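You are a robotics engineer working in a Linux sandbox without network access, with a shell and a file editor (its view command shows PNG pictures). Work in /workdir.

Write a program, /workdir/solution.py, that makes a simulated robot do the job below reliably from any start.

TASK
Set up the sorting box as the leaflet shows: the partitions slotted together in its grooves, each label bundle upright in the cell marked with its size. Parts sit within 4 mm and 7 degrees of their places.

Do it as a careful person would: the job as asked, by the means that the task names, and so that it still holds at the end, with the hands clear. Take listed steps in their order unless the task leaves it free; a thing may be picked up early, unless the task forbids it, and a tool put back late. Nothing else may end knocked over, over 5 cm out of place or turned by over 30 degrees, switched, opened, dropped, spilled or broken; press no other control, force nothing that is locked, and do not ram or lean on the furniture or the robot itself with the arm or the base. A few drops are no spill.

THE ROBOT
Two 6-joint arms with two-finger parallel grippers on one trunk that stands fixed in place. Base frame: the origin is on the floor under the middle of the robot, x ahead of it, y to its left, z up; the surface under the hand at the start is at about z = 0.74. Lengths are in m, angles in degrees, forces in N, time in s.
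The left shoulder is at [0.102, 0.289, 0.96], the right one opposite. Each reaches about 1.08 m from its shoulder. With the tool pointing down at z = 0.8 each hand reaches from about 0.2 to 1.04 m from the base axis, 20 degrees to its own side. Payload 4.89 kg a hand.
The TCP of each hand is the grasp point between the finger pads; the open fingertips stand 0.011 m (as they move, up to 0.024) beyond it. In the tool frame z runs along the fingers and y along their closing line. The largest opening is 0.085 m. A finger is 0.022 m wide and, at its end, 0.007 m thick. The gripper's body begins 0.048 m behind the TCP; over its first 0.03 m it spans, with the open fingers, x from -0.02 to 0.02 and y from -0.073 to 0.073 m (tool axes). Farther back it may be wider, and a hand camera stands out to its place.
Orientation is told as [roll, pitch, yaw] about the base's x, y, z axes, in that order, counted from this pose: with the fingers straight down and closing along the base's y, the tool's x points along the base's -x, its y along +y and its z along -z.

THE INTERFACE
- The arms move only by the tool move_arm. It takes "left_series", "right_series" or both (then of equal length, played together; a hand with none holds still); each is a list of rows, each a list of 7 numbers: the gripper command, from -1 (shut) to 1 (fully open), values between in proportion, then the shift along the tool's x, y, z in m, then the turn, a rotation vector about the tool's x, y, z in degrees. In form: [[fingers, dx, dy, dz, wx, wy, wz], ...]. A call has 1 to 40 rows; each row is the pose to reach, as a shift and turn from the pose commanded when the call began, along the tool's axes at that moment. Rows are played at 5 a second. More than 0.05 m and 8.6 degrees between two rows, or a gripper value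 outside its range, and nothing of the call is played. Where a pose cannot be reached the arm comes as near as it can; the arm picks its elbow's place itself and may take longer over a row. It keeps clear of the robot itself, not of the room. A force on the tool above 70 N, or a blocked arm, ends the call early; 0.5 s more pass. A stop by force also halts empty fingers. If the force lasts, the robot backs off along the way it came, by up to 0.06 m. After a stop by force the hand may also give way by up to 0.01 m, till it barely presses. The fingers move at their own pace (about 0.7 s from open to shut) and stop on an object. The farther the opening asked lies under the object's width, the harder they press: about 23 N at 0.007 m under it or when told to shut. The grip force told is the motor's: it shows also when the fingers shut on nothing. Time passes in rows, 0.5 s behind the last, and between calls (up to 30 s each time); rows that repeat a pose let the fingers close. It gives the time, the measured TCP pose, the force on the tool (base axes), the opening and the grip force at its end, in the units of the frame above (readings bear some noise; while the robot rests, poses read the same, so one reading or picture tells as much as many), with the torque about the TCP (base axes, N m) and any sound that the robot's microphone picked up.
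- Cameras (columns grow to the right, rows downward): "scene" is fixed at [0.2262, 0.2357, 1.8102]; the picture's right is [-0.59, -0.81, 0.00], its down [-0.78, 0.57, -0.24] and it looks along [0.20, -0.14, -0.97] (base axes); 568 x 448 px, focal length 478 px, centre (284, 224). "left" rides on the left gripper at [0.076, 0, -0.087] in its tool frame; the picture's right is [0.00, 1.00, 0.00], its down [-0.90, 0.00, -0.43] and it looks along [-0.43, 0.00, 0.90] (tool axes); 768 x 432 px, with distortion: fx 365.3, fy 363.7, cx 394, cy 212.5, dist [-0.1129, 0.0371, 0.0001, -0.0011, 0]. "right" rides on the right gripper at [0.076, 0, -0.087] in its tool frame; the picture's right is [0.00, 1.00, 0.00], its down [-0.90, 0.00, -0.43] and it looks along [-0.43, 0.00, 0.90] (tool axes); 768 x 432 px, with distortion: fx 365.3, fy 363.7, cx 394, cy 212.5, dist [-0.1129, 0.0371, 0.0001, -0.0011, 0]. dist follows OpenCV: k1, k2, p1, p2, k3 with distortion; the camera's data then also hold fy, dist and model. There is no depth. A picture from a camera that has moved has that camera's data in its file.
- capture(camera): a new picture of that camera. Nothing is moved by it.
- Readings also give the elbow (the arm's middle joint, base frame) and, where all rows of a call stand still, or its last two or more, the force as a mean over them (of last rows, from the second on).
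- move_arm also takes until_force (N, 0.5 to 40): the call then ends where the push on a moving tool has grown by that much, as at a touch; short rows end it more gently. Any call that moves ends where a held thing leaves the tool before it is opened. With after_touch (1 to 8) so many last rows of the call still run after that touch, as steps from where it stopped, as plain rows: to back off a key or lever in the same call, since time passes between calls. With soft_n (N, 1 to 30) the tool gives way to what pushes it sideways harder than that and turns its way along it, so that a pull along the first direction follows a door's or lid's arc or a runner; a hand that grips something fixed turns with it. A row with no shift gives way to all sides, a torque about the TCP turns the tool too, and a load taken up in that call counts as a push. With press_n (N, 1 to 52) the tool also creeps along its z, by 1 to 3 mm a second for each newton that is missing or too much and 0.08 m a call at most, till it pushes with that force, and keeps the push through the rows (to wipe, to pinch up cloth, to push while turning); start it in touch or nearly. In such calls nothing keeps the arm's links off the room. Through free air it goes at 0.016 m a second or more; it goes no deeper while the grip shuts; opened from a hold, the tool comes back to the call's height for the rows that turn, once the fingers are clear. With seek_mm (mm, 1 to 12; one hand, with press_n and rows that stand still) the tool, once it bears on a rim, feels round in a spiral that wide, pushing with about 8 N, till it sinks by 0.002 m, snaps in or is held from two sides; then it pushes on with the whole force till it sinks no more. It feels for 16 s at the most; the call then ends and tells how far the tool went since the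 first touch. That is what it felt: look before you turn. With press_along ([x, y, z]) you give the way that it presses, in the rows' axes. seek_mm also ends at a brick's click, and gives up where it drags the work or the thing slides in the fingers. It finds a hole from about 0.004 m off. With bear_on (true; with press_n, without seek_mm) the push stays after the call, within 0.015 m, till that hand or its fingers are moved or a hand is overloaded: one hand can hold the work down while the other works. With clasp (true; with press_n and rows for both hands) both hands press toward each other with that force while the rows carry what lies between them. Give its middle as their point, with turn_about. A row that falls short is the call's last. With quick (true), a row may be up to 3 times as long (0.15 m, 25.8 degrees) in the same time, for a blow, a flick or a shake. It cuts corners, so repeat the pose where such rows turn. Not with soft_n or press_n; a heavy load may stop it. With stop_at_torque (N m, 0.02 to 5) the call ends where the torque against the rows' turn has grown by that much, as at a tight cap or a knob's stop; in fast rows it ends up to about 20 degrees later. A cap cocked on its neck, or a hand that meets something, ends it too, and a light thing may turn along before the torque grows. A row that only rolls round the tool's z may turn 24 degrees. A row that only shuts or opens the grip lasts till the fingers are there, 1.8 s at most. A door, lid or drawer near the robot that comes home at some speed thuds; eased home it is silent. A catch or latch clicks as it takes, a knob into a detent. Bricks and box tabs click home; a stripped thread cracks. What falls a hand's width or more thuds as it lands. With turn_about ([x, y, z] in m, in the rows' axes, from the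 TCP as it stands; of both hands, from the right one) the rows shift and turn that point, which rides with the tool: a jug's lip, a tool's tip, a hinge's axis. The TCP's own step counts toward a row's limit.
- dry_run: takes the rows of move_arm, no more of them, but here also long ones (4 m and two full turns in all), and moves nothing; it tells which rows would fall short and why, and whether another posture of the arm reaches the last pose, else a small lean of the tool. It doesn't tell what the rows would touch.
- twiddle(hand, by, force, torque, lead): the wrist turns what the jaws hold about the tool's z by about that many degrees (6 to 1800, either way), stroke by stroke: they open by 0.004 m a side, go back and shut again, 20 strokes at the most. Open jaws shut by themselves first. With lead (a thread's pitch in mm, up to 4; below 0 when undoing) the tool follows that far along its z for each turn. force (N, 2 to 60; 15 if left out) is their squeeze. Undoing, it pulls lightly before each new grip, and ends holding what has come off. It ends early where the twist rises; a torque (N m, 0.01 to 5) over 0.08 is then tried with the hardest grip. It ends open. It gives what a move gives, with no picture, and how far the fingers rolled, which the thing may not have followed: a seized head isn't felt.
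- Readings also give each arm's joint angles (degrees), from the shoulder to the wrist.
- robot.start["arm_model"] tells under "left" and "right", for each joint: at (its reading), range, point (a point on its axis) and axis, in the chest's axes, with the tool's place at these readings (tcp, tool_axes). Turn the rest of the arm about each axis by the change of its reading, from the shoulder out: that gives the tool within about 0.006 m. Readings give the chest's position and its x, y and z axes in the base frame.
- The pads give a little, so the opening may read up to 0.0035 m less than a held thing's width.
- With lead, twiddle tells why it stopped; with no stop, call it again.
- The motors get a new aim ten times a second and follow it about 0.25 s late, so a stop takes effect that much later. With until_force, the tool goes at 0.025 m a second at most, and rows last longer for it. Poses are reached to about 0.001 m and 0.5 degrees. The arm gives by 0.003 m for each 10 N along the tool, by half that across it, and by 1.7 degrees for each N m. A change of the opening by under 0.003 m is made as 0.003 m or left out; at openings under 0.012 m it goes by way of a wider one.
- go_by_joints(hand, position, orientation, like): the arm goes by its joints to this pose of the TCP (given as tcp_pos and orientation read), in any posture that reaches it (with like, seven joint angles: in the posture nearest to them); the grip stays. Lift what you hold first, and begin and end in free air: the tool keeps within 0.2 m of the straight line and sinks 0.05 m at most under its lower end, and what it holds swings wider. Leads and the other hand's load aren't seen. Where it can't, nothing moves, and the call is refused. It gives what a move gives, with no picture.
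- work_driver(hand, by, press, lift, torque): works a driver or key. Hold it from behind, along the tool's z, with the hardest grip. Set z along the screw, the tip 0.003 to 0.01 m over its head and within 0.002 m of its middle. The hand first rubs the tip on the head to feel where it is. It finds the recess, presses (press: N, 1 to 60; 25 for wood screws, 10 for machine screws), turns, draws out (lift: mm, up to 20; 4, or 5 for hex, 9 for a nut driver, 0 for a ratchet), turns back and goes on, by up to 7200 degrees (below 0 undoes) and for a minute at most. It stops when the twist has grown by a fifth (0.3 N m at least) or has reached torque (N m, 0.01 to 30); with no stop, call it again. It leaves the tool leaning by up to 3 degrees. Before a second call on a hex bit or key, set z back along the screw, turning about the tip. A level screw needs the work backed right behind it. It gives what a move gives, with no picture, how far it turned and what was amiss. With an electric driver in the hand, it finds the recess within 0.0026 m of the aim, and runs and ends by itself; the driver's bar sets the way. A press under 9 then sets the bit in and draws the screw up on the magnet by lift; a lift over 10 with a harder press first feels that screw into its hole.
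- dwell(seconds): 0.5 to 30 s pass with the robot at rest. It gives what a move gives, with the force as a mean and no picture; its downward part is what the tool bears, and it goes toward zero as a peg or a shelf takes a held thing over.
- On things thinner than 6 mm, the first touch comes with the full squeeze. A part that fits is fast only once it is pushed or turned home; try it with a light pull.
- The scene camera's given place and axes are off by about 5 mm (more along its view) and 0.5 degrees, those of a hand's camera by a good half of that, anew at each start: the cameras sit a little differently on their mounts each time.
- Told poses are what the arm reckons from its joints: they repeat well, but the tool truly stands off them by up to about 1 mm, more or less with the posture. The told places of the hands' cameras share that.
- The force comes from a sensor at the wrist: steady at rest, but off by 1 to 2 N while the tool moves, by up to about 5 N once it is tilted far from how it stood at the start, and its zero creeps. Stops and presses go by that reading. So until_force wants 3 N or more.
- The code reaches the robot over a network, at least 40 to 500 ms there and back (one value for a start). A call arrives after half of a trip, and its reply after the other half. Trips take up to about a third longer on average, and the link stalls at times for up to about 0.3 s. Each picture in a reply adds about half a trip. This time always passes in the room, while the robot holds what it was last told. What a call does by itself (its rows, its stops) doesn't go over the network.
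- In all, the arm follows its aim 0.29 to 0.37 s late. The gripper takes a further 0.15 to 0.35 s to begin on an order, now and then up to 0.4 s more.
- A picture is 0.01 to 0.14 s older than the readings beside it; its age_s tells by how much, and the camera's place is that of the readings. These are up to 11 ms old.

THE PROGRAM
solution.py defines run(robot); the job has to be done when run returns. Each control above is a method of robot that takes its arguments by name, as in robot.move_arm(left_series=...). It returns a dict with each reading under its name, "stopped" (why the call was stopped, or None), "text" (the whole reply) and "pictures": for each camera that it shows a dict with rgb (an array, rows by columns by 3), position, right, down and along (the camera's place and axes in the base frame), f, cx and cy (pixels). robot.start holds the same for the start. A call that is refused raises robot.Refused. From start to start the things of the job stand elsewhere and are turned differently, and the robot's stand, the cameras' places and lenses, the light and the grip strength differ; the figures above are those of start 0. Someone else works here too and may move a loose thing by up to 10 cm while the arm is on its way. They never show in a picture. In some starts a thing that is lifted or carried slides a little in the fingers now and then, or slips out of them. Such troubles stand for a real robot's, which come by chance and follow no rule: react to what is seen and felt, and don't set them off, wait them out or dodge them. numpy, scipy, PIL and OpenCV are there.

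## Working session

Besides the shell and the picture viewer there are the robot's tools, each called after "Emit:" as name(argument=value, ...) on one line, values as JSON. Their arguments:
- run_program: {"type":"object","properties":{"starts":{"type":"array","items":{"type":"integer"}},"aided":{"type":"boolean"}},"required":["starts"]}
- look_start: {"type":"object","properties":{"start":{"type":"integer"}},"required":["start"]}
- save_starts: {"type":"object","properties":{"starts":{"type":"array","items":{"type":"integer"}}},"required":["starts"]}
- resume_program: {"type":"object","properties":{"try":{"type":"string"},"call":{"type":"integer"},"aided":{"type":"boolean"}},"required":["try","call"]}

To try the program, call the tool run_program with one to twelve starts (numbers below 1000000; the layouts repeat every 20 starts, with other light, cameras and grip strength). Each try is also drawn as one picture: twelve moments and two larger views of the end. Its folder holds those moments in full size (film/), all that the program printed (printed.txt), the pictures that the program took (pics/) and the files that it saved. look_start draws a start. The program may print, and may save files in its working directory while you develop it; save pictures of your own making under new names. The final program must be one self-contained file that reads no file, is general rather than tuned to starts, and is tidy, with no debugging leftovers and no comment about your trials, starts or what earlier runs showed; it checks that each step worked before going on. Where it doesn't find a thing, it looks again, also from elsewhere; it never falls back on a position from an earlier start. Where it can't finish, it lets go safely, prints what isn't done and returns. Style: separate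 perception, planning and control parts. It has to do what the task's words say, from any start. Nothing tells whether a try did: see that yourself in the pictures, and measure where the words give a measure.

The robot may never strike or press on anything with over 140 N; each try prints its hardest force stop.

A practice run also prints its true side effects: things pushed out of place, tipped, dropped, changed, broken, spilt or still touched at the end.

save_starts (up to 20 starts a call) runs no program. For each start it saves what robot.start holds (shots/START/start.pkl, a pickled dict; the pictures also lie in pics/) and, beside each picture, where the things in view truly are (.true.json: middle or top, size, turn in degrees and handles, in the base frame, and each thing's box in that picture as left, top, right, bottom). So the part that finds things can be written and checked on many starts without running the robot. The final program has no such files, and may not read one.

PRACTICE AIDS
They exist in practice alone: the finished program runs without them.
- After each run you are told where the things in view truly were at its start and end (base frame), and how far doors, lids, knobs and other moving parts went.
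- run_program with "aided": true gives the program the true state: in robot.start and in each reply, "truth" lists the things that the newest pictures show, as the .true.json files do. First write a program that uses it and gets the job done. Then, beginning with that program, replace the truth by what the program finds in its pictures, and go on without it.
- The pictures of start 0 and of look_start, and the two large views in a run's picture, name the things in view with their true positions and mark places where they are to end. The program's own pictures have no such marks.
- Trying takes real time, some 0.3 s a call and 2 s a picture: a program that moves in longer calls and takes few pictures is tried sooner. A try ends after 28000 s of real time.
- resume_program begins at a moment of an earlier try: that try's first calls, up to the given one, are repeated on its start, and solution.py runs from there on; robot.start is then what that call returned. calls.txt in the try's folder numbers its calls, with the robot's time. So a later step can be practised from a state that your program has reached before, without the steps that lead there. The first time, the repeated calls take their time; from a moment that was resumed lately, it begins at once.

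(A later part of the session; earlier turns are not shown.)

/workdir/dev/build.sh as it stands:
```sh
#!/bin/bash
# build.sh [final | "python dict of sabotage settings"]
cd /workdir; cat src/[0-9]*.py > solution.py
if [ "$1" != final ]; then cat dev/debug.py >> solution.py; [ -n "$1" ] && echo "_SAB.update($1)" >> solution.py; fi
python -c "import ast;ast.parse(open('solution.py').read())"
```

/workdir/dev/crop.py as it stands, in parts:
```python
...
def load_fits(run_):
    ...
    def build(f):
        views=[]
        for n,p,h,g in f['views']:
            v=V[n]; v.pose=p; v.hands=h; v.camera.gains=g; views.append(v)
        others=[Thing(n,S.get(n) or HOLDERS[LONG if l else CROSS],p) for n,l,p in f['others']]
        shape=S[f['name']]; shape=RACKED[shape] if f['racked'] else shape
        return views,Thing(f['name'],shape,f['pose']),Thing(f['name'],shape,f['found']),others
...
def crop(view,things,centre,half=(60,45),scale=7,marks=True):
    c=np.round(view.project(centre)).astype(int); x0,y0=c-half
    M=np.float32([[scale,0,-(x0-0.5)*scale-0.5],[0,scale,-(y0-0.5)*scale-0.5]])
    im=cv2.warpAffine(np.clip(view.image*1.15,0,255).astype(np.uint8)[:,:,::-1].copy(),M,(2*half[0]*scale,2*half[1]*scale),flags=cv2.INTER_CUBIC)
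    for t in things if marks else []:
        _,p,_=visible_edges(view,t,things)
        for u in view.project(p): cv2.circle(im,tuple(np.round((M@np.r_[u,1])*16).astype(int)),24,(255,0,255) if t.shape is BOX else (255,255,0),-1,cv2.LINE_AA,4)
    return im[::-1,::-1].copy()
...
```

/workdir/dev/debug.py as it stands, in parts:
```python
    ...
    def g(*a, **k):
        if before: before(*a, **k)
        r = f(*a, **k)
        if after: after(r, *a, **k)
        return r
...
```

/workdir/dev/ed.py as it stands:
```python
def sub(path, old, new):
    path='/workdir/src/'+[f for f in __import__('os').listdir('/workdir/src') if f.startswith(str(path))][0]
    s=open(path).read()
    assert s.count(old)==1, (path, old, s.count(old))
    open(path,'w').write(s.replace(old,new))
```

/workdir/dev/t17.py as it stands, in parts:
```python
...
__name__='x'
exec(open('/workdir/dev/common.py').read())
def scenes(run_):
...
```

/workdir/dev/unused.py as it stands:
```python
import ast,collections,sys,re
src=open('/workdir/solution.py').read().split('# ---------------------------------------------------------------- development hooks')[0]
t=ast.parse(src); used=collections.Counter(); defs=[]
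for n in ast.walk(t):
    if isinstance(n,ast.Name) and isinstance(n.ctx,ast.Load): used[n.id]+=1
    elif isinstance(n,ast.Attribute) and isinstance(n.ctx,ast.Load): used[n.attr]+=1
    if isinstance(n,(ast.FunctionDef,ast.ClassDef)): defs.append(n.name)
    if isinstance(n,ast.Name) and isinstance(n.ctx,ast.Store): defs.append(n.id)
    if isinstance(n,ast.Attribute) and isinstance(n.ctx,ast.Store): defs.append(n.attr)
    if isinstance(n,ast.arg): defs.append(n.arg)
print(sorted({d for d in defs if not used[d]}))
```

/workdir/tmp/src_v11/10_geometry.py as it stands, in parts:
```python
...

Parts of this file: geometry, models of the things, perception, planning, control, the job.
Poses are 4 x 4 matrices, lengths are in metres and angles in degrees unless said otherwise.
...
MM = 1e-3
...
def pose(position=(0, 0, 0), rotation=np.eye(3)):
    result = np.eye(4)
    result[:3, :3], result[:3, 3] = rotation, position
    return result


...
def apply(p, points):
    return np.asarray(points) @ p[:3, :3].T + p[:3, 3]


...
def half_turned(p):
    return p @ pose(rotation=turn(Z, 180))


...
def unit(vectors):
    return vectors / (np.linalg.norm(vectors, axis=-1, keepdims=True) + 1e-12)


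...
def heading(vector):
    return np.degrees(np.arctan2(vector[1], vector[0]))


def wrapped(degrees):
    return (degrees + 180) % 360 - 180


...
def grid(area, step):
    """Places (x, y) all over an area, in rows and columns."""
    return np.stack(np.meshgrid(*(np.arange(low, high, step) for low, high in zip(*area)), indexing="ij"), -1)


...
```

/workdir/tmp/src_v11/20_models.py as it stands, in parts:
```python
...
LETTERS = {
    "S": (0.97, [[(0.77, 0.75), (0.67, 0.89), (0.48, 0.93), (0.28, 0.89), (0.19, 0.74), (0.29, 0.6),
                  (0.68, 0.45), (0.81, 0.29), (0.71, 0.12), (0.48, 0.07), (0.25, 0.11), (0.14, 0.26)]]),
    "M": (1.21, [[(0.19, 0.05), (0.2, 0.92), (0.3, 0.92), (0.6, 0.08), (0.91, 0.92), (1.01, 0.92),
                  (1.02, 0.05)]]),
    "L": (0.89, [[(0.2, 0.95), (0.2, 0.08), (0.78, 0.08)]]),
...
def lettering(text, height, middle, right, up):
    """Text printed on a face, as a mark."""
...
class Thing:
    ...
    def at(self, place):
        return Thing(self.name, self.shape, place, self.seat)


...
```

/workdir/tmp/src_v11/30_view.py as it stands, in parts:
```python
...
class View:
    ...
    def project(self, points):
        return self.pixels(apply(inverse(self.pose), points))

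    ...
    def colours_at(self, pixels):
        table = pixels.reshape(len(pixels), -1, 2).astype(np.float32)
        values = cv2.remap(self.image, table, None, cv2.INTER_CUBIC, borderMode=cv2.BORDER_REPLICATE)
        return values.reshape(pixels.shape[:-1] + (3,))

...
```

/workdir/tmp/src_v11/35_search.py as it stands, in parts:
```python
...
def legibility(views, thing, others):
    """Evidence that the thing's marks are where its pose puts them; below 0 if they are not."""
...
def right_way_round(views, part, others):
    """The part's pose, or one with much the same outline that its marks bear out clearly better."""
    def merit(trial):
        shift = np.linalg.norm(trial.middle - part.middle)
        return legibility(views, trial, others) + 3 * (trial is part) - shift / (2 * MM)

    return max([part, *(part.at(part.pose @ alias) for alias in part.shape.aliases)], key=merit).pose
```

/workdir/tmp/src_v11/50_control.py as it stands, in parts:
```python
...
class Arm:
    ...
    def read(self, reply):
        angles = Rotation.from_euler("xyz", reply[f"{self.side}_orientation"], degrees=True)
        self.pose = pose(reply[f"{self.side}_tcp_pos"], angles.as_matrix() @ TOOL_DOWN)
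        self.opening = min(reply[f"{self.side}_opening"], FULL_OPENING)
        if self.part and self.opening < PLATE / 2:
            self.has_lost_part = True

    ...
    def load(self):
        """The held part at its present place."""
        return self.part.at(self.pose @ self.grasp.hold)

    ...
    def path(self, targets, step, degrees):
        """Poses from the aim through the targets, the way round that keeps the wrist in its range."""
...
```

Emit:
run_program(starts=[261,265,266,268,269,270,271,272,274,279])

```text
start 261: the program ran to its end; ended at 925 s after 400 calls; force stops 0; side effects: none; picture: runs/026_start261/film.png
truly, at the start (base frame, m): long partition middle [0.505, 0.118, 0.766], turned -90.0 degrees; cross partition middle [0.43, 0.118, 0.77], turned -90.0 degrees; cross partition middle [0.355, 0.118, 0.77], turned -90.0 degrees; label bundle middle [0.505, -0.178, 0.773], turned -86.0 degrees; label bundle middle [0.554, -0.125, 0.773], turned 75.0 degrees; label bundle middle [0.546, -0.245, 0.773], turned -108.0 degrees; label bundle middle [0.267, -0.034, 0.769], turned 42.0 degrees; label bundle middle [0.286, -0.136, 0.773], turned -135.0 degrees; label bundle middle [0.526, -0.008, 0.773], turned 169.0 degrees; red t-shirt middle [0.585, -0.428, 0.767], its own corners (two of the hem, then the upper outer ends) [[0.674, -0.408, 0.746], [0.604, -0.349, 0.759], [0.53, -0.34, 0.755], [0.62, -0.529, 0.745]], the middle of its top edge [0.478, -0.395, 0.758], 24% lying open; folded teal t-shirt middle [0.435, 0.336, 0.77], turned -89.0 degrees; folded teal t-shirt middle [0.441, 0.341, 0.75], turned -91.0 degrees; shirt tray middle [0.47, -0.435, 0.76], turned -90.0 degrees; sorting box leaflet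 middle [0.737, 0.017, 0.873], turned -98.0 degrees
truly, at the end (base frame, m): long partition middle [0.429, -0.045, 0.778], turned -91.0 degrees; cross partition middle [0.429, -0.069, 0.782], turned 0.0 degrees; cross partition middle [0.429, -0.021, 0.782], turned -1.0 degrees; label bundle middle [0.447, 0.002, 0.785], turned 89.0 degrees; label bundle middle [0.447, -0.045, 0.785], turned -91.0 degrees; label bundle middle [0.447, -0.093, 0.785], turned -90.0 degrees; label bundle middle [0.411, 0.003, 0.785], turned -93.0 degrees; label bundle middle [0.411, -0.046, 0.785], turned -90.0 degrees; label bundle middle [0.409, -0.093, 0.785], turned -91.0 degrees
SABOTAGE left cross partition entry 0.91
Trying again: the left cross partition has slipped out of the fingers.
SABOTAGE box belief right cross partition [ 22.5 -10.9   0. ]
SABOTAGE right cross partition carry 0.92
Trying again: the right cross partition has slipped out of the fingers.
SABOTAGE bundle L carry 0.89
Trying again: the bundle L has slipped out of the fingers.
SABOTAGE bundle XL entry 0.88
Trying again: the bundle XL has slipped out of the fingers.
SABOTAGE bundle XXXL carry 0.8
Trying again: the bundle XXXL has slipped out of the fingers.
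All parts are in their places.
calls 400 pics 114 cpu 139

start 265: the program ran to its end; ended at 789 s after 378 calls; force stops 0; side effects: none; picture: runs/026_start265/film.png
truly, at the start (base frame, m): long partition middle [0.555, 0.268, 0.766], turned -90.0 degrees; cross partition middle [0.48, 0.268, 0.77], turned -90.0 degrees; cross partition middle [0.405, 0.268, 0.77], turned -90.0 degrees; label bundle middle [0.36, 0.041, 0.773], turned 46.0 degrees; label bundle middle [0.598, 0.056, 0.773], turned -151.0 degrees; label bundle middle [0.589, -0.081, 0.773], turned 139.0 degrees; label bundle middle [0.365, 0.254, 0.773], turned 72.0 degrees; label bundle middle [0.433, -0.028, 0.773], turned -171.0 degrees; label bundle middle [0.358, -0.037, 0.773], turned 31.0 degrees; folded teal t-shirt middle [0.485, 0.486, 0.77], turned -89.0 degrees; folded teal t-shirt middle [0.491, 0.491, 0.75], turned -91.0 degrees; sorting box middle [0.48, 0.105, 0.772], turned -90.0 degrees; sorting box leaflet middle [0.793, 0.11, 0.873], turned -80.0 degrees; sorting board middle [0.475, 0.11, 0.749], turned -90.0 degrees; red t-shirt middle [0.635, -0.278, 0.767], its own corners (two of the hem, then the upper outer ends) [[0.724, -0.258, 0.746], [0.654, -0.199, 0.759], [0.58, -0.19, 0.755], [0.67, -0.379, 0.745]], the middle of its top edge [0.528, -0.245, 0.758], 24% lying open
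truly, at the end (base frame, m): long partition middle [0.479, 0.106, 0.778], turned -91.0 degrees; cross partition middle [0.479, 0.082, 0.782], turned 0.0 degrees; cross partition middle [0.48, 0.13, 0.782], turned -1.0 degrees; label bundle middle [0.498, 0.153, 0.785], turned -91.0 degrees; label bundle middle [0.497, 0.106, 0.785], turned -90.0 degrees; label bundle middle [0.497, 0.058, 0.785], turned -91.0 degrees; label bundle middle [0.462, 0.154, 0.785], turned -90.0 degrees; label bundle middle [0.462, 0.106, 0.785], turned -91.0 degrees; label bundle middle [0.461, 0.058, 0.785], turned -91.0 degrees
SABOTAGE right cross partition carry 0.99
Trying again: the right cross partition has slipped out of the fingers.
SABOTAGE bundle M entry 0.83
Trying again: the bundle M has slipped out of the fingers.
All parts are in their places.
calls 378 pics 106 cpu 98

start 266: the program ran to its end; ended at 1269 s after 554 calls; force stops 0; side effects: none; picture: runs/026_start266/film.png
truly, at the start (base frame, m): long partition middle [0.555, 0.168, 0.766], turned -90.0 degrees; cross partition middle [0.48, 0.168, 0.77], turned -90.0 degrees; cross partition middle [0.405, 0.168, 0.77], turned -90.0 degrees; label bundle middle [0.321, -0.032, 0.77], turned -48.0 degrees; label bundle middle [0.349, -0.16, 0.773], turned 116.0 degrees; label bundle middle [0.595, -0.018, 0.773], turned 98.0 degrees; label bundle middle [0.465, -0.104, 0.773], turned -175.0 degrees; label bundle middle [0.597, 0.118, 0.773], turned 174.0 degrees; label bundle middle [0.569, -0.175, 0.773], turned -1.0 degrees; red t-shirt middle [0.636, -0.377, 0.767], its own corners (two of the hem, then the upper outer ends) [[0.725, -0.358, 0.746], [0.654, -0.299, 0.759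], [0.58, -0.29, 0.755], [0.671, -0.479, 0.745]], the middle of its top edge [0.528, -0.345, 0.758], 24% lying open; folded teal t-shirt middle [0.485, 0.386, 0.77], turned -89.0 degrees; shirt tray middle [0.52, -0.385, 0.76], turned -90.0 degrees; folded teal t-shirt middle [0.491, 0.392, 0.75], turned -91.0 degrees; yellow t-shirt middle [0.41, -0.377, 0.766], its own corners (two of the hem, then the upper outer ends) [[0.466, -0.332, 0.76], [0.464, -0.364, 0.745], [0.407, -0.349, 0.745], [0.464, -0.481, 0.745]], the middle of its top edge [0.376, -0.393, 0.748], 23% lying open; label feeder middle [0.626, -0.635, 0.777], turned -90.0 degrees; sorting box leaflet middle [0.788, -0.016, 0.873], turned -83.0 degrees
truly, at the end (base frame, m): long partition middle [0.479, 0.005, 0.778], turned 89.0 degrees; cross partition middle [0.479, -0.019, 0.782], turned -1.0 degrees; cross partition middle [0.48, 0.029, 0.782], turned 179.0 degrees; label bundle middle [0.498, 0.052, 0.785], turned 89.0 degrees; label bundle middle [0.496, 0.006, 0.785], turned -91.0 degrees; label bundle middle [0.496, -0.044, 0.785], turned -91.0 degrees; label bundle middle [0.462, 0.052, 0.785], turned -91.0 degrees; label bundle middle [0.46, 0.006, 0.785], turned -91.0 degrees; label bundle middle [0.462, -0.041, 0.785], turned -91.0 degrees
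Trying again: the long partition has slipped out of the fingers.
SABOTAGE long partition carry 0.86
Trying again: the long partition has slipped out of the fingers.
Trying again: the long partition has slipped out of the fingers.
SABOTAGE left cross partition entry 0.92
Trying again: the left cross partition has slipped out of the fingers.
SABOTAGE box belief bundle S [ 10.6 -22.7   0. ]
Trying again: the box is not where it was.
SABOTAGE bundle XL entry 0.99
Trying again: the bundle XL has slipped out of the fingers.
SABOTAGE bundle XXXL carry 0.89
Trying again: the bundle XXXL has slipped out of the fingers.
All parts are in their places.
calls 554 pics 143 cpu 203

start 268: the program ran to its end; ended at 1672 s after 738 calls; force stops 0; side effects: none; picture: runs/026_start268/film.png
truly, at the start (base frame, m): long partition middle [0.505, 0.118, 0.766], turned -90.0 degrees; cross partition middle [0.43, 0.118, 0.77], turned -90.0 degrees; cross partition middle [0.355, 0.118, 0.77], turned -90.0 degrees; label bundle middle [0.42, -0.2, 0.773], turned 107.0 degrees; label bundle middle [0.558, -0.194, 0.773], turned -83.0 degrees; label bundle middle [0.327, -0.118, 0.773], turned 151.0 degrees; label bundle middle [0.489, -0.258, 0.773], turned 121.0 degrees; label bundle middle [0.321, -0.031, 0.773], turned -156.0 degrees; label bundle middle [0.265, -0.268, 0.769], turned 172.0 degrees; red t-shirt middle [0.585, -0.428, 0.767], its own corners (two of the hem, then the upper outer ends) [[0.674, -0.408, 0.746], [0.604, -0.349, 0.759], [0.53, -0.34, 0.755], [0.62, -0.529, 0.745]], the middle of its top edge [0.478, -0.395, 0.758], 24% lying open; shirt tray middle [0.47, -0.435, 0.76], turned -90.0 degrees; yellow t-shirt middle [0.36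, -0.427, 0.766], its own corners (two of the hem, then the upper outer ends) [[0.416, -0.382, 0.76], [0.413, -0.414, 0.745], [0.357, -0.399, 0.745], [0.414, -0.531, 0.745]], the middle of its top edge [0.326, -0.443, 0.748], 23% lying open; sorting box leaflet middle [0.716, -0.071, 0.873], turned -83.0 degrees; sorting box middle [0.43, -0.045, 0.772], turned -90.0 degrees; label feeder middle [0.576, -0.685, 0.777], turned -90.0 degrees; sorting board middle [0.425, -0.04, 0.749], turned -90.0 degrees
truly, at the end (base frame, m): long partition middle [0.429, -0.045, 0.778], turned -89.0 degrees; cross partition middle [0.429, -0.069, 0.782], turned -179.0 degrees; cross partition middle [0.429, -0.021, 0.782], turned 1.0 degrees; label bundle middle [0.446, 0.002, 0.785], turned -90.0 degrees; label bundle middle [0.447, -0.045, 0.785], turned -92.0 degrees; label bundle middle [0.448, -0.093, 0.785], turned -89.0 degrees; label bundle middle [0.41, 0.003, 0.785], turned -90.0 degrees; label bundle middle [0.411, -0.046, 0.785], turned -86.0 degrees; label bundle middle [0.412, -0.093, 0.785], turned -89.0 degrees
SABOTAGE long partition entry 0.89
Trying again: the long partition has slipped out of the fingers.
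Trying again: the left cross partition has slipped out of the fingers.
SABOTAGE right cross partition carry 0.88
Trying again: the right cross partition has slipped out of the fingers.
SABOTAGE bundle S carry 0.96
Trying again: the bundle S has slipped out of the fingers.
SABOTAGE bundle M entry 0.83
Trying again: the bundle M has slipped out of the fingers.
SABOTAGE bundle L carry 0.95
Trying again: the bundle L has slipped out of the fingers.
SABOTAGE bundle XL entry 0.93
Trying again: the bundle XL has slipped out of the fingers.
Trying again: the fingers have missed the bundle XXL.
SABOTAGE bundle XXL carry 0.97
Trying again: the bundle XXL has slipped out of the fingers.
All parts are in their places.
calls 738 pics 174 cpu 238

start 269: the program ran to its end; ended at 1228 s after 534 calls; force stops 0; side effects: none; picture: runs/026_start269/film.png
truly, at the start (base frame, m): long partition middle [0.505, 0.168, 0.766], turned -90.0 degrees; cross partition middle [0.43, 0.168, 0.77], turned -90.0 degrees; cross partition middle [0.355, 0.168, 0.77], turned -90.0 degrees; label bundle middle [0.336, -0.164, 0.773], turned -10.0 degrees; label bundle middle [0.269, -0.036, 0.769], turned 14.0 degrees; label bundle middle [0.51, -0.018, 0.773], turned 95.0 degrees; label bundle middle [0.276, -0.1, 0.771], turned 144.0 degrees; label bundle middle [0.551, 0.056, 0.773], turned 95.0 degrees; label bundle middle [0.414, -0.186, 0.773], turned 148.0 degrees; sorting box leaflet middle [0.708, 0.063, 0.873], turned -95.0 degrees; red t-shirt middle [0.585, -0.378, 0.767], its own corners (two of the hem, then the upper outer ends) [[0.674, -0.358, 0.746], [0.604, -0.299, 0.759], [0.53, -0.29, 0.755], [0.62, -0.479, 0.745]], the middle of its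 top edge [0.478, -0.345, 0.758], 24% lying open; shirt tray middle [0.47, -0.385, 0.76], turned -90.0 degrees; sorting box middle [0.43, 0.005, 0.772], turned -90.0 degrees; folded teal t-shirt middle [0.435, 0.386, 0.77], turned -89.0 degrees; sorting board middle [0.425, 0.01, 0.749], turned -90.0 degrees; yellow t-shirt middle [0.36, -0.377, 0.766], its own corners (two of the hem, then the upper outer ends) [[0.416, -0.332, 0.76], [0.413, -0.364, 0.745], [0.357, -0.349, 0.745], [0.414, -0.481, 0.745]], the middle of its top edge [0.326, -0.393, 0.748], 23% lying open
truly, at the end (base frame, m): long partition middle [0.428, 0.005, 0.778], turned -89.0 degrees; cross partition middle [0.428, -0.019, 0.782], turned 1.0 degrees; cross partition middle [0.428, 0.029, 0.782], turned 1.0 degrees; label bundle middle [0.446, 0.054, 0.785], turned 90.0 degrees; label bundle middle [0.446, 0.005, 0.785], turned -89.0 degrees; label bundle middle [0.447, -0.041, 0.785], turned -88.0 degrees; label bundle middle [0.408, 0.054, 0.785], turned -89.0 degrees; label bundle middle [0.41, 0.005, 0.785], turned -92.0 degrees; label bundle middle [0.411, -0.043, 0.785], turned -91.0 degrees
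SABOTAGE long partition carry 0.98
Trying again: the long partition has slipped out of the fingers.
SABOTAGE right cross partition carry 0.9
Trying again: the right cross partition has slipped out of the fingers.
SABOTAGE bundle M carry 0.81
Trying again: the bundle M has slipped out of the fingers.
SABOTAGE bundle L entry 0.88
Trying again: the bundle L has slipped out of the fingers.
SABOTAGE bundle XL carry 0.94
Trying again: the bundle XL has slipped out of the fingers.
All parts are in their places.
calls 534 pics 142 cpu 158

start 270: the program ran to its end; ended at 1130 s after 469 calls; force stops 0; side effects: none; picture: runs/026_start270/film.png
truly, at the start (base frame, m): long partition middle [0.505, 0.118, 0.766], turned -90.0 degrees; cross partition middle [0.43, 0.118, 0.77], turned -90.0 degrees; cross partition middle [0.355, 0.118, 0.77], turned -90.0 degrees; label bundle middle [0.532, -0.195, 0.773], turned -148.0 degrees; label bundle middle [0.386, -0.25, 0.773], turned -97.0 degrees; label bundle middle [0.305, -0.227, 0.773], turned 127.0 degrees; label bundle middle [0.276, -0.137, 0.771], turned -142.0 degrees; label bundle middle [0.411, -0.174, 0.773], turned 176.0 degrees; label bundle middle [0.512, -0.076, 0.773], turned -171.0 degrees; red t-shirt middle [0.585, -0.428, 0.767], its own corners (two of the hem, then the upper outer ends) [[0.674, -0.408, 0.746], [0.604, -0.349, 0.759], [0.53, -0.34, 0.755], [0.62, -0.529, 0.745]], the middle of its top edge [0.478, -0.395, 0.758], 24% lying open; folded teal t-shirt middle [0.435, 0.336, 0.77], turned -89.0 degrees; sorting box leaflet middle [0.727, -0.067, 0.873], turned -96.0 degrees; shirt tray middle [0.47, -0.435, 0.76], turned -90.0 degrees; folded teal t-shirt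 middle [0.441, 0.341, 0.75], turned -91.0 degrees; yellow t-shirt middle [0.36, -0.427, 0.766], its own corners (two of the hem, then the upper outer ends) [[0.416, -0.382, 0.76], [0.413, -0.414, 0.745], [0.357, -0.399, 0.745], [0.414, -0.531, 0.745]], the middle of its top edge [0.326, -0.443, 0.748], 23% lying open; sorting box middle [0.43, -0.045, 0.772], turned -90.0 degrees
truly, at the end (base frame, m): cross partition middle [0.431, -0.07, 0.782], turned 0.0 degrees; cross partition middle [0.431, -0.021, 0.782], turned 180.0 degrees; label bundle middle [0.45, 0.002, 0.785], turned 89.0 degrees; label bundle middle [0.449, -0.046, 0.785], turned -91.0 degrees; label bundle middle [0.449, -0.094, 0.785], turned -91.0 degrees; label bundle middle [0.414, 0.002, 0.785], turned -90.0 degrees; label bundle middle [0.414, -0.046, 0.785], turned -90.0 degrees; label bundle middle [0.413, -0.092, 0.785], turned -90.0 degrees
SABOTAGE long partition carry 0.95
Trying again: the long partition has slipped out of the fingers.
SABOTAGE left cross partition carry 0.82
Trying again: the left cross partition has slipped out of the fingers.
SABOTAGE right cross partition entry 0.93
Trying again: the right cross partition has slipped out of the fingers.
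SABOTAGE bundle XXL entry 0.91
Trying again: the bundle XXL has slipped out of the fingers.
All parts are in their places.
calls 469 pics 130 cpu 146

start 271: the program ran to its end; ended at 1434 s after 551 calls; force stops 0; side effects: none; picture: runs/026_start271/film.png
truly, at the start (base frame, m): long partition middle [0.605, 0.118, 0.766], turned -90.0 degrees; cross partition middle [0.53, 0.118, 0.77], turned -90.0 degrees; cross partition middle [0.455, 0.118, 0.77], turned -90.0 degrees; label bundle middle [0.658, -0.038, 0.773], turned 127.0 degrees; label bundle middle [0.485, -0.266, 0.773], turned -173.0 degrees; label bundle middle [0.368, -0.08, 0.77], turned 25.0 degrees; label bundle middle [0.398, -0.218, 0.773], turned 117.0 degrees; label bundle middle [0.438, -0.011, 0.773], turned 52.0 degrees; label bundle middle [0.63, -0.24, 0.773], turned -145.0 degrees; sorting box middle [0.53, -0.045, 0.772], turned -90.0 degrees; sorting board middle [0.525, -0.04, 0.749], turned -90.0 degrees; yellow t-shirt middle [0.46, -0.427, 0.766], its own corners (two of the hem, then the upper outer ends) [[0.516, -0.382, 0.76], [0.513, -0.414, 0.745], [0.457, -0.399, 0.745], [0.514, -0.531, 0.745]], the middle of its top edge [0.426, -0.443, 0.748], 23% lying open; shirt tray middle [0.57, -0.435, 0.76], turned -90.0 degrees; red t-shirt middle [0.685, -0.428, 0.767], its own corners (two of the hem, then the upper outer ends) [[0.774, -0.408, 0.746], [0.704, -0.349, 0.759], [0.63, -0.34, 0.755], [0.72, -0.529, 0.745]], the middle of its top edge [0.578, -0.395, 0.758], 24% lying open; folded teal t-shirt middle [0.535, 0.336, 0.77], turned -89.0 degrees; sorting box leaflet middle [0.845, -0.051, 0.873], turned -92.0 degrees
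truly, at the end (base frame, m): long partition middle [0.53, -0.045, 0.778], turned -91.0 degrees; cross partition middle [0.529, -0.069, 0.782], turned -1.0 degrees; cross partition middle [0.53, -0.021, 0.782], turned -1.0 degrees; label bundle middle [0.548, 0.002, 0.785], turned -91.0 degrees; label bundle middle [0.547, -0.046, 0.785], turned -90.0 degrees; label bundle middle [0.547, -0.094, 0.785], turned -91.0 degrees; label bundle middle [0.511, 0.003, 0.785], turned -92.0 degrees; label bundle middle [0.511, -0.046, 0.785], turned -91.0 degrees; label bundle middle [0.51, -0.093, 0.785], turned -91.0 degrees
Trying again: the long partition has slipped out of the fingers.
Trying again: the long partition has slipped out of the fingers.
SABOTAGE left cross partition carry 0.98
Trying again: the left cross partition has slipped out of the fingers.
SABOTAGE bundle S entry 0.93
Trying again: the bundle S has slipped out of the fingers.
SABOTAGE bundle M carry 0.98
Trying again: the bundle M has slipped out of the fingers.
SABOTAGE bundle L carry 0.88
Trying again: the bundle L has slipped out of the fingers.
SABOTAGE bundle XXL entry 0.88
Trying again: the bundle XXL has slipped out of the fingers.
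All parts are in their places.
calls 551 pics 146 cpu 175

start 272: the program ran to its end; ended at 793 s after 374 calls; force stops 0; side effects: none; picture: runs/026_start272/film.png
truly, at the start (base frame, m): long partition middle [0.555, 0.118, 0.766], turned -90.0 degrees; cross partition middle [0.48, 0.118, 0.77], turned -90.0 degrees; cross partition middle [0.405, 0.118, 0.77], turned -90.0 degrees; label bundle middle [0.387, -0.273, 0.773], turned 118.0 degrees; label bundle middle [0.461, -0.232, 0.773], turned -16.0 degrees; label bundle middle [0.612, -0.081, 0.773], turned -78.0 degrees; label bundle middle [0.344, -0.191, 0.773], turned -177.0 degrees; label bundle middle [0.388, -0.069, 0.773], turned -163.0 degrees; label bundle middle [0.542, -0.234, 0.773], turned -90.0 degrees; red t-shirt middle [0.636, -0.427, 0.767], its own corners (two of the hem, then the upper outer ends) [[0.725, -0.408, 0.746], [0.654, -0.349, 0.759], [0.58, -0.34, 0.755], [0.671, -0.529, 0.745]], the middle of its top edge [0.528, -0.395, 0.758], 24% lying open; shirt tray middle [0.52, -0.435, 0.76], turned -90.0 degrees; yellow t-shirt middle [0.41, -0.427, 0.766], its own corners (two of the hem, then the upper outer ends) [[0.466, -0.382, 0.76], [0.464, -0.414, 0.745], [0.407, -0.399, 0.745], [0.464, -0.531, 0.745]], the middle of its top edge [0.376, -0.443, 0.748], 23% lying open; sorting box leaflet middle [0.792, -0.044, 0.873], turned -97.0 degrees; label feeder middle [0.626, -0.685, 0.777], turned -90.0 degrees; folded teal t-shirt middle [0.485, 0.336, 0.77], turned -89.0 degrees; folded teal t-shirt middle [0.491, 0.342, 0.75], turned -91.0 degrees
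truly, at the end (base frame, m): long partition middle [0.48, -0.044, 0.778], turned -90.0 degrees; cross partition middle [0.48, -0.068, 0.782], turned 1.0 degrees; cross partition middle [0.48, -0.021, 0.782], turned 1.0 degrees; label bundle middle [0.498, 0.003, 0.785], turned -90.0 degrees; label bundle middle [0.498, -0.045, 0.785], turned -90.0 degrees; label bundle middle [0.498, -0.092, 0.785], turned -90.0 degrees; label bundle middle [0.46, 0.002, 0.785], turned -89.0 degrees; label bundle middle [0.462, -0.045, 0.785], turned -88.0 degrees; label bundle middle [0.462, -0.093, 0.785], turned -88.0 degrees
SABOTAGE long partition carry 0.81
Trying again: the long partition has slipped out of the fingers.
SABOTAGE right cross partition carry 0.81
Trying again: the right cross partition has slipped out of the fingers.
SABOTAGE bundle S carry 0.81
Trying again: the bundle S has slipped out of the fingers.
SABOTAGE bundle XL carry 0.86
Trying again: the bundle XL has slipped out of the fingers.
All parts are in their places.
calls 374 pics 108 cpu 115

start 274: the program ran to its end; ended at 1087 s after 504 calls; force stops 0; side effects: none; picture: runs/026_start274/film.png
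truly, at the start (base frame, m): long partition middle [0.555, 0.168, 0.766], turned -90.0 degrees; cross partition middle [0.48, 0.168, 0.77], turned -90.0 degrees; cross partition middle [0.405, 0.168, 0.77], turned -90.0 degrees; label bundle middle [0.597, -0.137, 0.773], turned 108.0 degrees; label bundle middle [0.414, -0.225, 0.773], turned 122.0 degrees; label bundle middle [0.386, -0.146, 0.773], turned -166.0 degrees; label bundle middle [0.37, 0.031, 0.773], turned -121.0 degrees; label bundle middle [0.515, -0.167, 0.773], turned 116.0 degrees; label bundle middle [0.354, 0.158, 0.773], turned -131.0 degrees; folded teal t-shirt middle [0.485, 0.386, 0.77], turned -89.0 degrees; folded teal t-shirt middle [0.491, 0.391, 0.75], turned -91.0 degrees; sorting box middle [0.48, 0.005, 0.772], turned -90.0 degrees; sorting box leaflet middle [0.765, -0.033, 0.873], turned -92.0 degrees; red t-shirt middle [0.635, -0.378, 0.767], its own corners (two of the hem, then the upper outer ends) [[0.724, -0.358, 0.746], [0.654, -0.299, 0.759], [0.58, -0.29, 0.755], [0.67, -0.479, 0.745]], the middle of its top edge [0.528, -0.345, 0.758], 24% lying open; sorting board middle [0.475, 0.01, 0.749], turned -90.0 degrees; shirt tray middle [0.52, -0.385, 0.76], turned -90.0 degrees
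truly, at the end (base frame, m): long partition middle [0.48, 0.006, 0.778], turned -90.0 degrees; cross partition middle [0.479, -0.018, 0.782], turned 0.0 degrees; cross partition middle [0.48, 0.03, 0.782], turned 0.0 degrees; label bundle middle [0.498, 0.052, 0.785], turned -90.0 degrees; label bundle middle [0.497, 0.005, 0.785], turned -90.0 degrees; label bundle middle [0.498, -0.042, 0.785], turned -90.0 degrees; label bundle middle [0.462, 0.053, 0.785], turned -90.0 degrees; label bundle middle [0.462, 0.005, 0.785], turned -90.0 degrees; label bundle middle [0.462, -0.042, 0.785], turned -91.0 degrees
SABOTAGE long partition carry 0.83
Trying again: the long partition has slipped out of the fingers.
SABOTAGE bundle S carry 0.96
Trying again: the bundle S has slipped out of the fingers.
SABOTAGE bundle XXL carry 0.9
Trying again: the bundle XXL has slipped out of the fingers.
All parts are in their places.
calls 504 pics 126 cpu 150

start 279: the program ran to its end; ended at 1020 s after 467 calls; force stops 0; side effects: none; picture: runs/026_start279/film.png
truly, at the start (base frame, m): long partition middle [0.555, 0.118, 0.766], turned -90.0 degrees; cross partition middle [0.48, 0.118, 0.77], turned -90.0 degrees; cross partition middle [0.405, 0.118, 0.77], turned -90.0 degrees; label bundle middle [0.602, -0.215, 0.773], turned 176.0 degrees; label bundle middle [0.559, -0.267, 0.773], turned -178.0 degrees; label bundle middle [0.608, 0.023, 0.773], turned 173.0 degrees; label bundle middle [0.575, -0.121, 0.773], turned 98.0 degrees; label bundle middle [0.382, -0.151, 0.773], turned -108.0 degrees; label bundle middle [0.348, -0.078, 0.773], turned -133.0 degrees; red t-shirt middle [0.636, -0.427, 0.767], its own corners (two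 of the hem, then the upper outer ends) [[0.725, -0.408, 0.746], [0.654, -0.349, 0.759], [0.58, -0.34, 0.755], [0.671, -0.529, 0.745]], the middle of its top edge [0.528, -0.395, 0.758], 24% lying open; shirt tray middle [0.52, -0.435, 0.76], turned -90.0 degrees; folded teal t-shirt middle [0.485, 0.336, 0.77], turned -89.0 degrees; sorting box leaflet middle [0.765, -0.059, 0.873], turned -91.0 degrees; folded teal t-shirt middle [0.491, 0.342, 0.75], turned -91.0 degrees; sorting box middle [0.48, -0.045, 0.772], turned -90.0 degrees; yellow t-shirt middle [0.41, -0.427, 0.766], its own corners (two of the hem, then the upper outer ends) [[0.466, -0.382, 0.76], [0.464, -0.414, 0.745], [0.407, -0.399, 0.745], [0.464, -0.531, 0.745]], the middle of its top edge [0.376, -0.443, 0.748], 23% lying open
truly, at the end (base frame, m): long partition middle [0.482, -0.044, 0.778], turned -90.0 degrees; cross partition middle [0.482, -0.068, 0.783], turned 0.0 degrees; cross partition middle [0.482, -0.02, 0.782], turned 0.0 degrees; label bundle middle [0.5, 0.003, 0.785], turned -90.0 degrees; label bundle middle [0.501, -0.045, 0.785], turned -90.0 degrees; label bundle middle [0.5, -0.093, 0.785], turned -90.0 degrees; label bundle middle [0.464, 0.005, 0.785], turned -90.0 degrees; label bundle middle [0.465, -0.044, 0.785], turned -91.0 degrees; label bundle middle [0.465, -0.091, 0.785], turned -90.0 degrees
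SABOTAGE left cross partition carry 0.94
Trying again: the left cross partition has slipped out of the fingers.
Trying again: the right cross partition has slipped out of the fingers.
SABOTAGE right cross partition entry 0.92
Trying again: the right cross partition has slipped out of the fingers.
SABOTAGE bundle S carry 0.84
Trying again: the bundle S has slipped out of the fingers.
SABOTAGE bundle M carry 0.95
Trying again: the bundle M has slipped out of the fingers.
Trying again: the fingers have missed the bundle XL.
SABOTAGE bundle XXL carry 0.94
Trying again: the bundle XXL has slipped out of the fingers.
SABOTAGE bundle XXXL carry 0.87
Trying again: the bundle XXXL has slipped out of the fingers.
All parts are in their places.
calls 467 pics 132 cpu 160
```

```bash
cd /workdir; cat > dev/ends.py <<'E'
# ends.py out.png runs... : the last hand-camera picture of each run, cropped to the box
import sys,glob,cv2,numpy as np
ims=[]
for r in sys.argv[2:]:
    f=sorted(glob.glob(r+'/pics/*_left.png'),key=lambda g:int(g.split('/')[-1].split('_')[0]))[-1]
    im=cv2.imread(f)[::-1,::-1][60:330,180:570].copy()
    cv2.putText(im,r.split('start')[-1],(4,20),0,0.7,(255,255,255),2); ims.append(im)
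while len(ims)%4: ims.append(ims[0]*0)
cv2.imwrite(sys.argv[1],np.vstack([np.hstack(ims[i:i+4]) for i in range(0,len(ims),4)]))
E
python dev/ends.py tmp/v.png runs/026_*; python -c "
import matplotlib" ; find / -iname "*DejaVuSans*" 2>/dev/null | head -3
```

```text
Traceback (most recent call last):
  File "<string>", line 2, in <module>
    import matplotlib
ModuleNotFoundError: No module named 'matplotlib'
```

View /workdir/tmp/v.png

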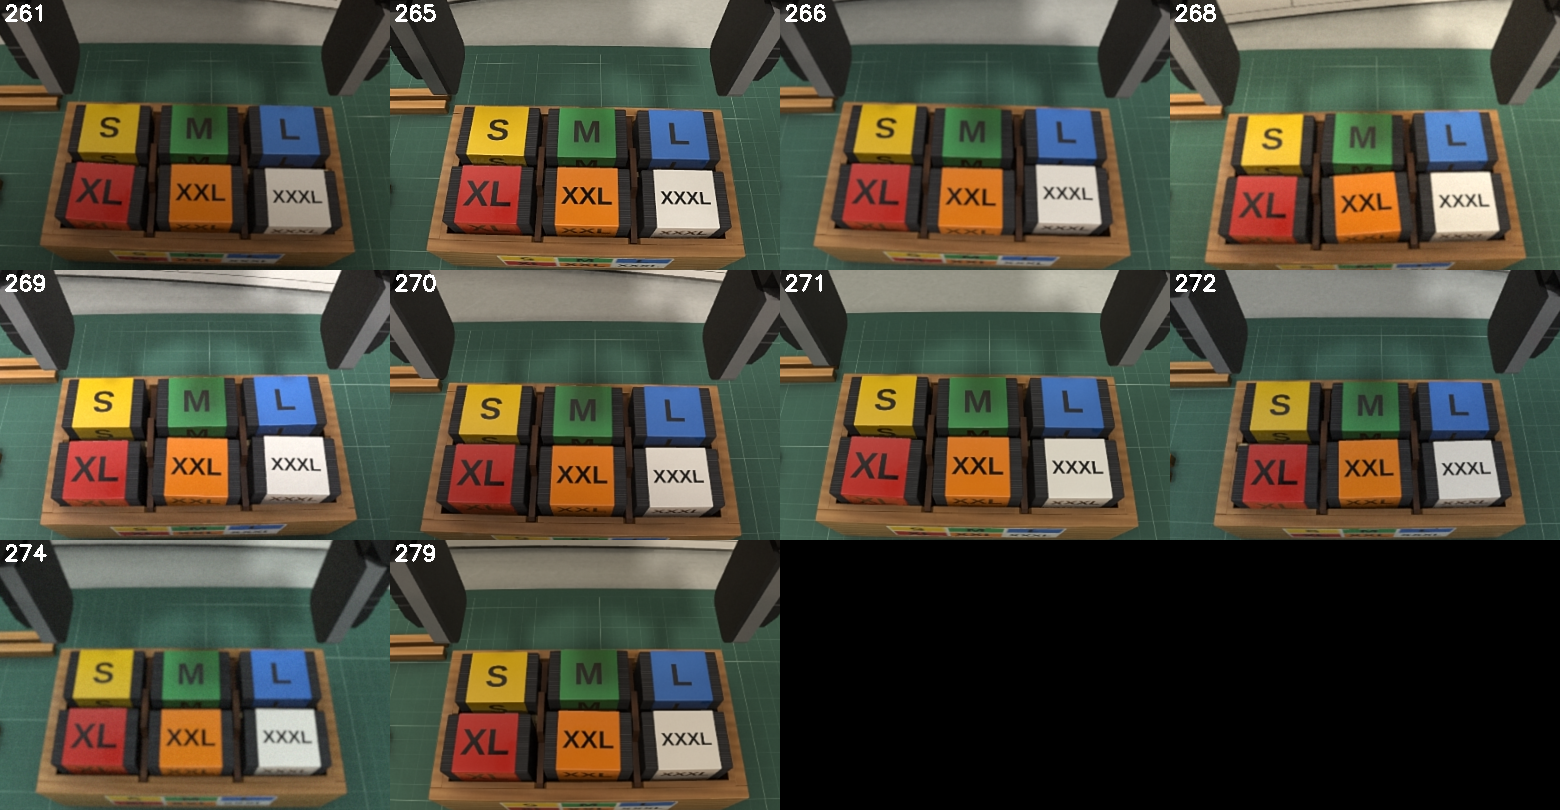

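```bash
cd /workdir && ls runs/026_start270 | head -12; ls runs/026_start270/film | head -20; ls runs/026_start270/pics | head -8; grep "track long" runs/026_start270/log.txt | tail -5 | cut -c1-130; cat runs/026_start270/printed.txt | head -3; ls shots/3/pics | head
```

```text
calls.txt
caps.pkl
dbg_001_stock.jpg
dbg_002_track.jpg
dbg_003_fallen.jpg
dbg_004_track.jpg
dbg_005_held.jpg
dbg_006_held.jpg
dbg_007_held.jpg
dbg_008_held.jpg
dbg_009_held.jpg
dbg_010_track.jpg
00_0s.png
01_66s.png
02_93s.png
03_137s.png
04_184s.png
05_264s.png
06_336s.png
07_481s.png
08_603s.png
09_834s.png
10_974s.png
11_1130s.png
000_left.json
000_left.png
000_right.json
000_right.png
000_scene.json
000_scene.png
004_left.json
004_left.png
 168.6   track long partition True seated False [ 7.  -0.9 20.1] [-89.2 -12.1 -10.4] dbg4
 310.1   track long partition True seated True [0.1 0.4 0. ] [ 0.2 -0.  -0.1] dbg10
 485.4   track long partition True seated True [0.5 0.3 0.1] [-0.1 -0.1 -0. ] 
 654.7   track long partition True seated True [0.2 0.2 0.1] [-0.1 -0.   0. ] 
1117.9   track long partition True seated True [0.2 0.2 0.1] [-0.1 -0.   0. ] 
SABOTAGE long partition carry 0.95
Trying again: the long partition has slipped out of the fingers.
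SABOTAGE left cross partition carry 0.82
000_left.json
000_left.png
000_left.true.json
000_right.json
000_right.png
000_right.true.json
000_scene.json
000_scene.png
000_scene.true.json
```

```bash
cd /workdir && python -c "
import json;d=json.load(open('shots/3/pics/000_scene.true.json'));print(str(d)[:500])"; cat > dev/t34.py <<'E'
exec(open('/workdir/dev/crop.py').read().split("if __name__")[0])
def truth(n):
    out=[]
    for g in glob.glob('shots/%d/pics/*.true.json'%(n%20)):
        d=json.load(open(g)); d=d['things'] if isinstance(d,dict) else d
        out+=[t for t in d if t['name']=='label bundle']
    return out
data=[]
for run_ in sorted(glob.glob('runs/0[12]*_start*')):
    if not os.path.exists(run_+'/fits.pkl') or int(run_[5:8])<18: continue
    try: F,build=load_fits(run_)
    except Exception as e: continue
    T=truth(int(run_.split('start')[1]))
    for f in F:
        if f['kind']=='follow' and f['name']=='bundle S' and len(f['views'])==2 and f['q']>0.9 and f['found'][2,2]>0.8:
            p=f['found']; m=[t for t in T if np.linalg.norm(np.array(t['centre'])-p[:3,3])<0.005]
            if not m: continue
            d=wrapped(heading(p[:,0])-m[0]['yaw'])
            if 10<abs(d)<170: continue
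            views,thing,found,others=build(f)
            p=p if abs(d)<90 else half_turned(p)
            g=grid([(-12,-12),(12.01,12.01)],0.25)
            pts=apply(p,np.dstack([g[...,1],-g[...,0],np.full(g.shape[:2],24)])*MM)
            data.append((run_,f['t'],abs(d)<90,[v.colours_at(v.project(pts)) for v in views],p,[v.eye for v in views]))
            break
pickle.dump(data,open('tmp/S.pkl','wb')); print(len(data),sum(d[2] for d in data))
ims=[]
for d in data:
    for im in d[3]:
        a=im.max(-1); ims.append((a-a.min())/(np.percentile(a,80)-a.min()))
mean=np.mean(ims,0)
big=lambda a:cv2.resize(np.clip(a*230,0,255).astype(np.uint8),None,fx=5,fy=5,interpolation=cv2.INTER_CUBIC)
top=np.hstack([big(mean),big(mean[::-1,::-1]),big(0.5+2*(mean-mean[::-1,::-1]))])
row=np.vstack([np.hstack([np.clip(i*230,0,255).astype(np.uint8) for i in ims[k*15:k*15+15]]) for k in range(3)])
cv2.imwrite('tmp/v.png',np.vstack([top,row]))
E
OMP_NUM_THREADS=1 python dev/t34.py
```

```text
{'time_s': 0.0, 'things': [{'name': 'long partition', 'centre': [0.505, 0.068, 0.766], 'size': [0.146, 0.003, 0.034], 'yaw': -90.0, 'tilt': 0, 'foot_top_z': [0.749, 0.783], 'box': [165, 213, 229, 242]}, {'name': 'cross partition', 'centre': [0.43, 0.068, 0.77], 'size': [0.074, 0.003, 0.043], 'yaw': -90.0, 'tilt': 0, 'foot_top_z': [0.749, 0.792], 'box': [191, 248, 225, 266]}, {'name': 'cross partition', 'centre': [0.355, 0.068, 0.77], 'size': [0.074, 0.003, 0.043], 'yaw': -90.0, 'tilt': 0, 'foot_
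69 46
```

View /workdir/tmp/v.png

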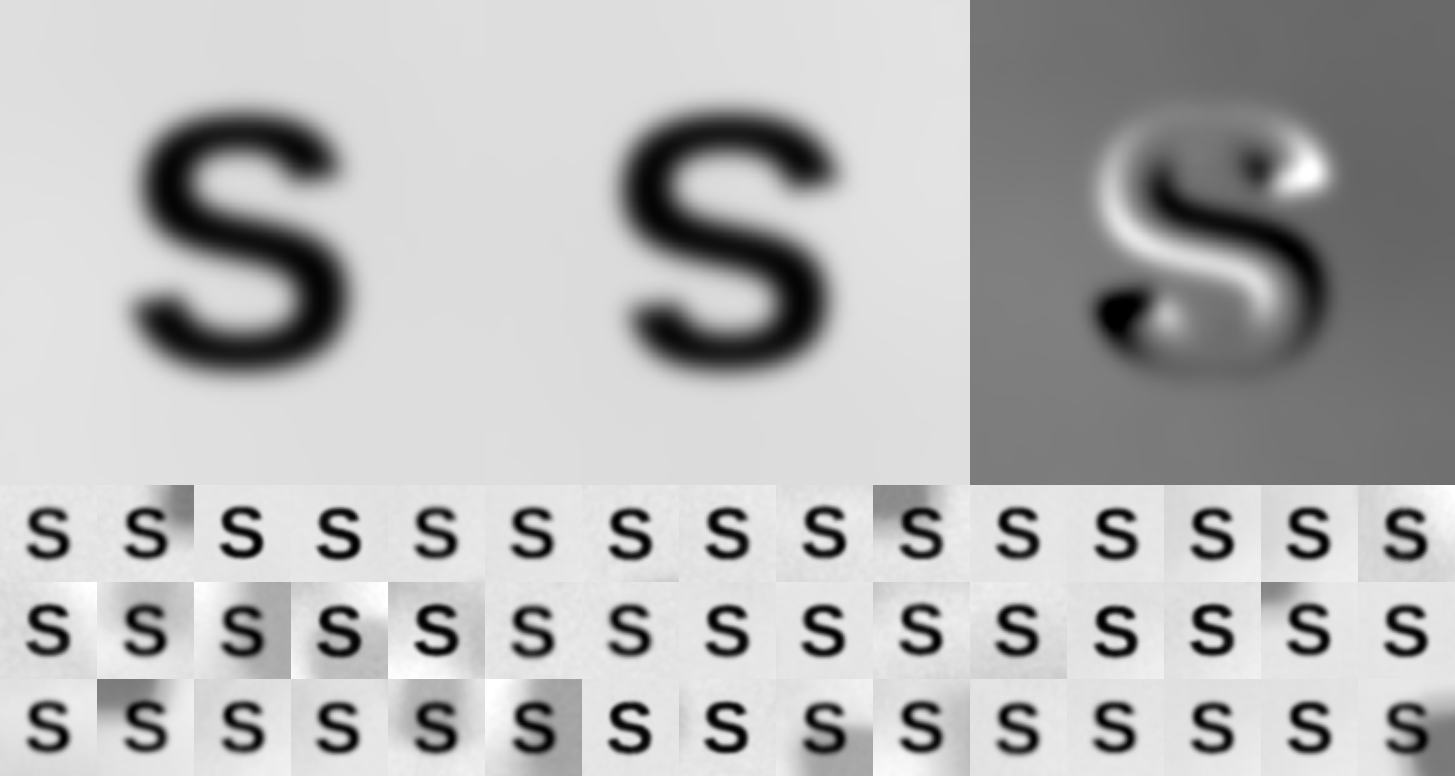

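```bash
cd /workdir && cat > dev/t35.py <<'E'
exec(open('/workdir/dev/common.py').read())
from scipy.optimize import minimize
data=pickle.load(open('tmp/S.pkl','rb'))
logs=[[-np.log(im.clip(1)).max(-1)[::-1] for im in d[3]] for d in data]   # row 0 = y -12
def templ(strokes,width=1.6):
    LETTERS["S"]=(0.97,[strokes])
    return lettering("S",13,Z*24,X,Y)
def sample(L,pts,dx=0,dy=0):
    m=((pts[:,:2]/MM+(dx,dy)+12)/0.25).astype(np.float32)
    return cv2.remap(L,m[None],None,cv2.INTER_LINEAR,borderMode=cv2.BORDER_REPLICATE)[0]
def like(L,mk,shifts):
    pts,_,ink=mk; out=[]
    for dx,dy in shifts:
        c=sample(L,pts,dx,dy); out.append(c@ink/np.sqrt(len(ink)*(c.var()+0.03**2)))
    return max(out)
def report(tag,mk,shifts):
    D=[];R=[]
    for d,ls in zip(data,logs):
        w=[(unit(e-apply(d[4],Z*0.024))@d[4][:3,2])**2/np.sum((e-apply(d[4],Z*0.024))**2) for e in d[5]]
        a=[like(L,mk,shifts) for L in ls]; b=[like(np.ascontiguousarray(L[::-1,::-1]),mk,shifts) for L in ls]
        D.append(np.dot(w,np.subtract(a,b))); R+=a
    D=np.array(D); print(tag,'likeness %.2f'%np.mean(R),'delta pct',np.percentile(D,[0,3,10,50,90]),'wrong',(D<0).sum(),'of',len(D))
S0=list(LETTERS["S"][1][0])
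one=[(0,0)]; nine=list(itertools.product((-.5,0,.5),repeat=2)); many=list(itertools.product(np.arange(-.75,.8,.25),repeat=2))
for s in (one,nine,many): report('old %d'%len(s),templ(S0),s)
mean=np.mean([l-np.median(l) for ls in logs for l in ls],0).astype(np.float32)
P=np.array(S0); best=like(mean,templ([tuple(p) for p in P]),one); rng=np.random.default_rng(0)
for it in range(6000):
    Q=P.copy(); k=rng.integers(len(P)); Q[k]=np.round(Q[k]+rng.integers(-2,3,2)*0.01,2)
    v=like(mean,templ([tuple(p) for p in Q]),one)
    if v>best: P,best=Q,v
print(best,[tuple(map(float,p)) for p in P])
for s in (one,nine,many): report('new %d'%len(s),templ([tuple(p) for p in P]),s)
E
OMP_NUM_THREADS=1 python dev/t35.py
```

```text
old 1 likeness 0.92 delta pct [0.91 0.99 1.09 1.39 1.65] wrong 0 of 69
old 9 likeness 0.92 delta pct [0.63 0.93 1.04 1.25 1.43] wrong 0 of 69
old 49 likeness 0.92 delta pct [0.85 0.94 1.03 1.23 1.37] wrong 0 of 69
0.9613323 [(0.75, 0.83), (0.68, 0.87), (0.48, 0.93), (0.24, 0.86), (0.18, 0.72), (0.27, 0.59), (0.71, 0.44), (0.8, 0.35), (0.75, 0.15), (0.51, 0.07), (0.24, 0.13), (0.18, 0.2)]
new 1 likeness 0.94 delta pct [0.61 0.7  0.84 1.15 1.44] wrong 0 of 69
new 9 likeness 0.94 delta pct [0.39 0.71 0.75 0.96 1.14] wrong 0 of 69
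new 49 likeness 0.94 delta pct [0.65 0.69 0.77 0.95 1.08] wrong 0 of 69
```

```bash
cd /workdir && python - <<'E'
exec(open('/workdir/dev/ed.py').read())
sub(35, '''        return legibility(views, trial, others) + 3 * (trial is part) - shift / (2 * MM)
''', '''        at_most_turned_round = shift < 1 * MM and trial.pose[:, 2] @ part.pose[:, 2] > 0
        credit = 0.3 * (trial is part) + 2.7 * at_most_turned_round - shift / (2 * MM)
        return legibility(views, trial, others) + credit
''')
E
cat > dev/t36.py <<'E'
exec(open('/workdir/dev/t34.py').read().split("data=[]")[0])
res=collections.Counter()
for run_ in sorted(glob.glob('runs/02[3-6]_start*')):
    F,build=load_fits(run_); T=truth(int(run_.split('start')[1])); done=set()
    for f in F:
        if f['kind']=='follow' and 'bundle' in f['name'] and f['name'] not in done and len(f['views'])==2 and f['q']>0.9 and f['found'][2,2]>0.8:
            p=f['found']; m=[t for t in T if np.linalg.norm(np.array(t['centre'])-p[:3,3])<0.005]
            if not m or 10<abs(wrapped(heading(p[:,0])-m[0]['yaw']))<170: continue
            views,thing,found,others=build(f); done.add(f['name'])
            for start in (found,found.at(half_turned(found.pose))):
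                q=right_way_round(views,start,others)
                res[f['name'],abs(wrapped(heading(q[:,0])-m[0]['yaw']))<10 and q[2,2]>0]+=1
print(sorted(res.items()))
E
OMP_NUM_THREADS=1 python dev/t36.py; python dev/unused.py; awk 'length>110{print FILENAME": "FNR}' src/*.py; cp -r src tmp/src_v12
```

```text
[(('bundle L', np.True_), 70), (('bundle M', np.True_), 68), (('bundle S', np.True_), 68), (('bundle XL', np.True_), 68), (('bundle XXL', np.True_), 62), (('bundle XXXL', np.True_), 64)]
['_', '__init__', 'run']
```

```bash
cd /workdir && python - <<'E'
exec(open('/workdir/dev/ed.py').read())
sub(10, "perception, planning, control, the job.", "perception, planning, control, looking, the job.")
E
cp -r src tmp/src_v12b; dev/build.sh
```

```text
(no output)
```

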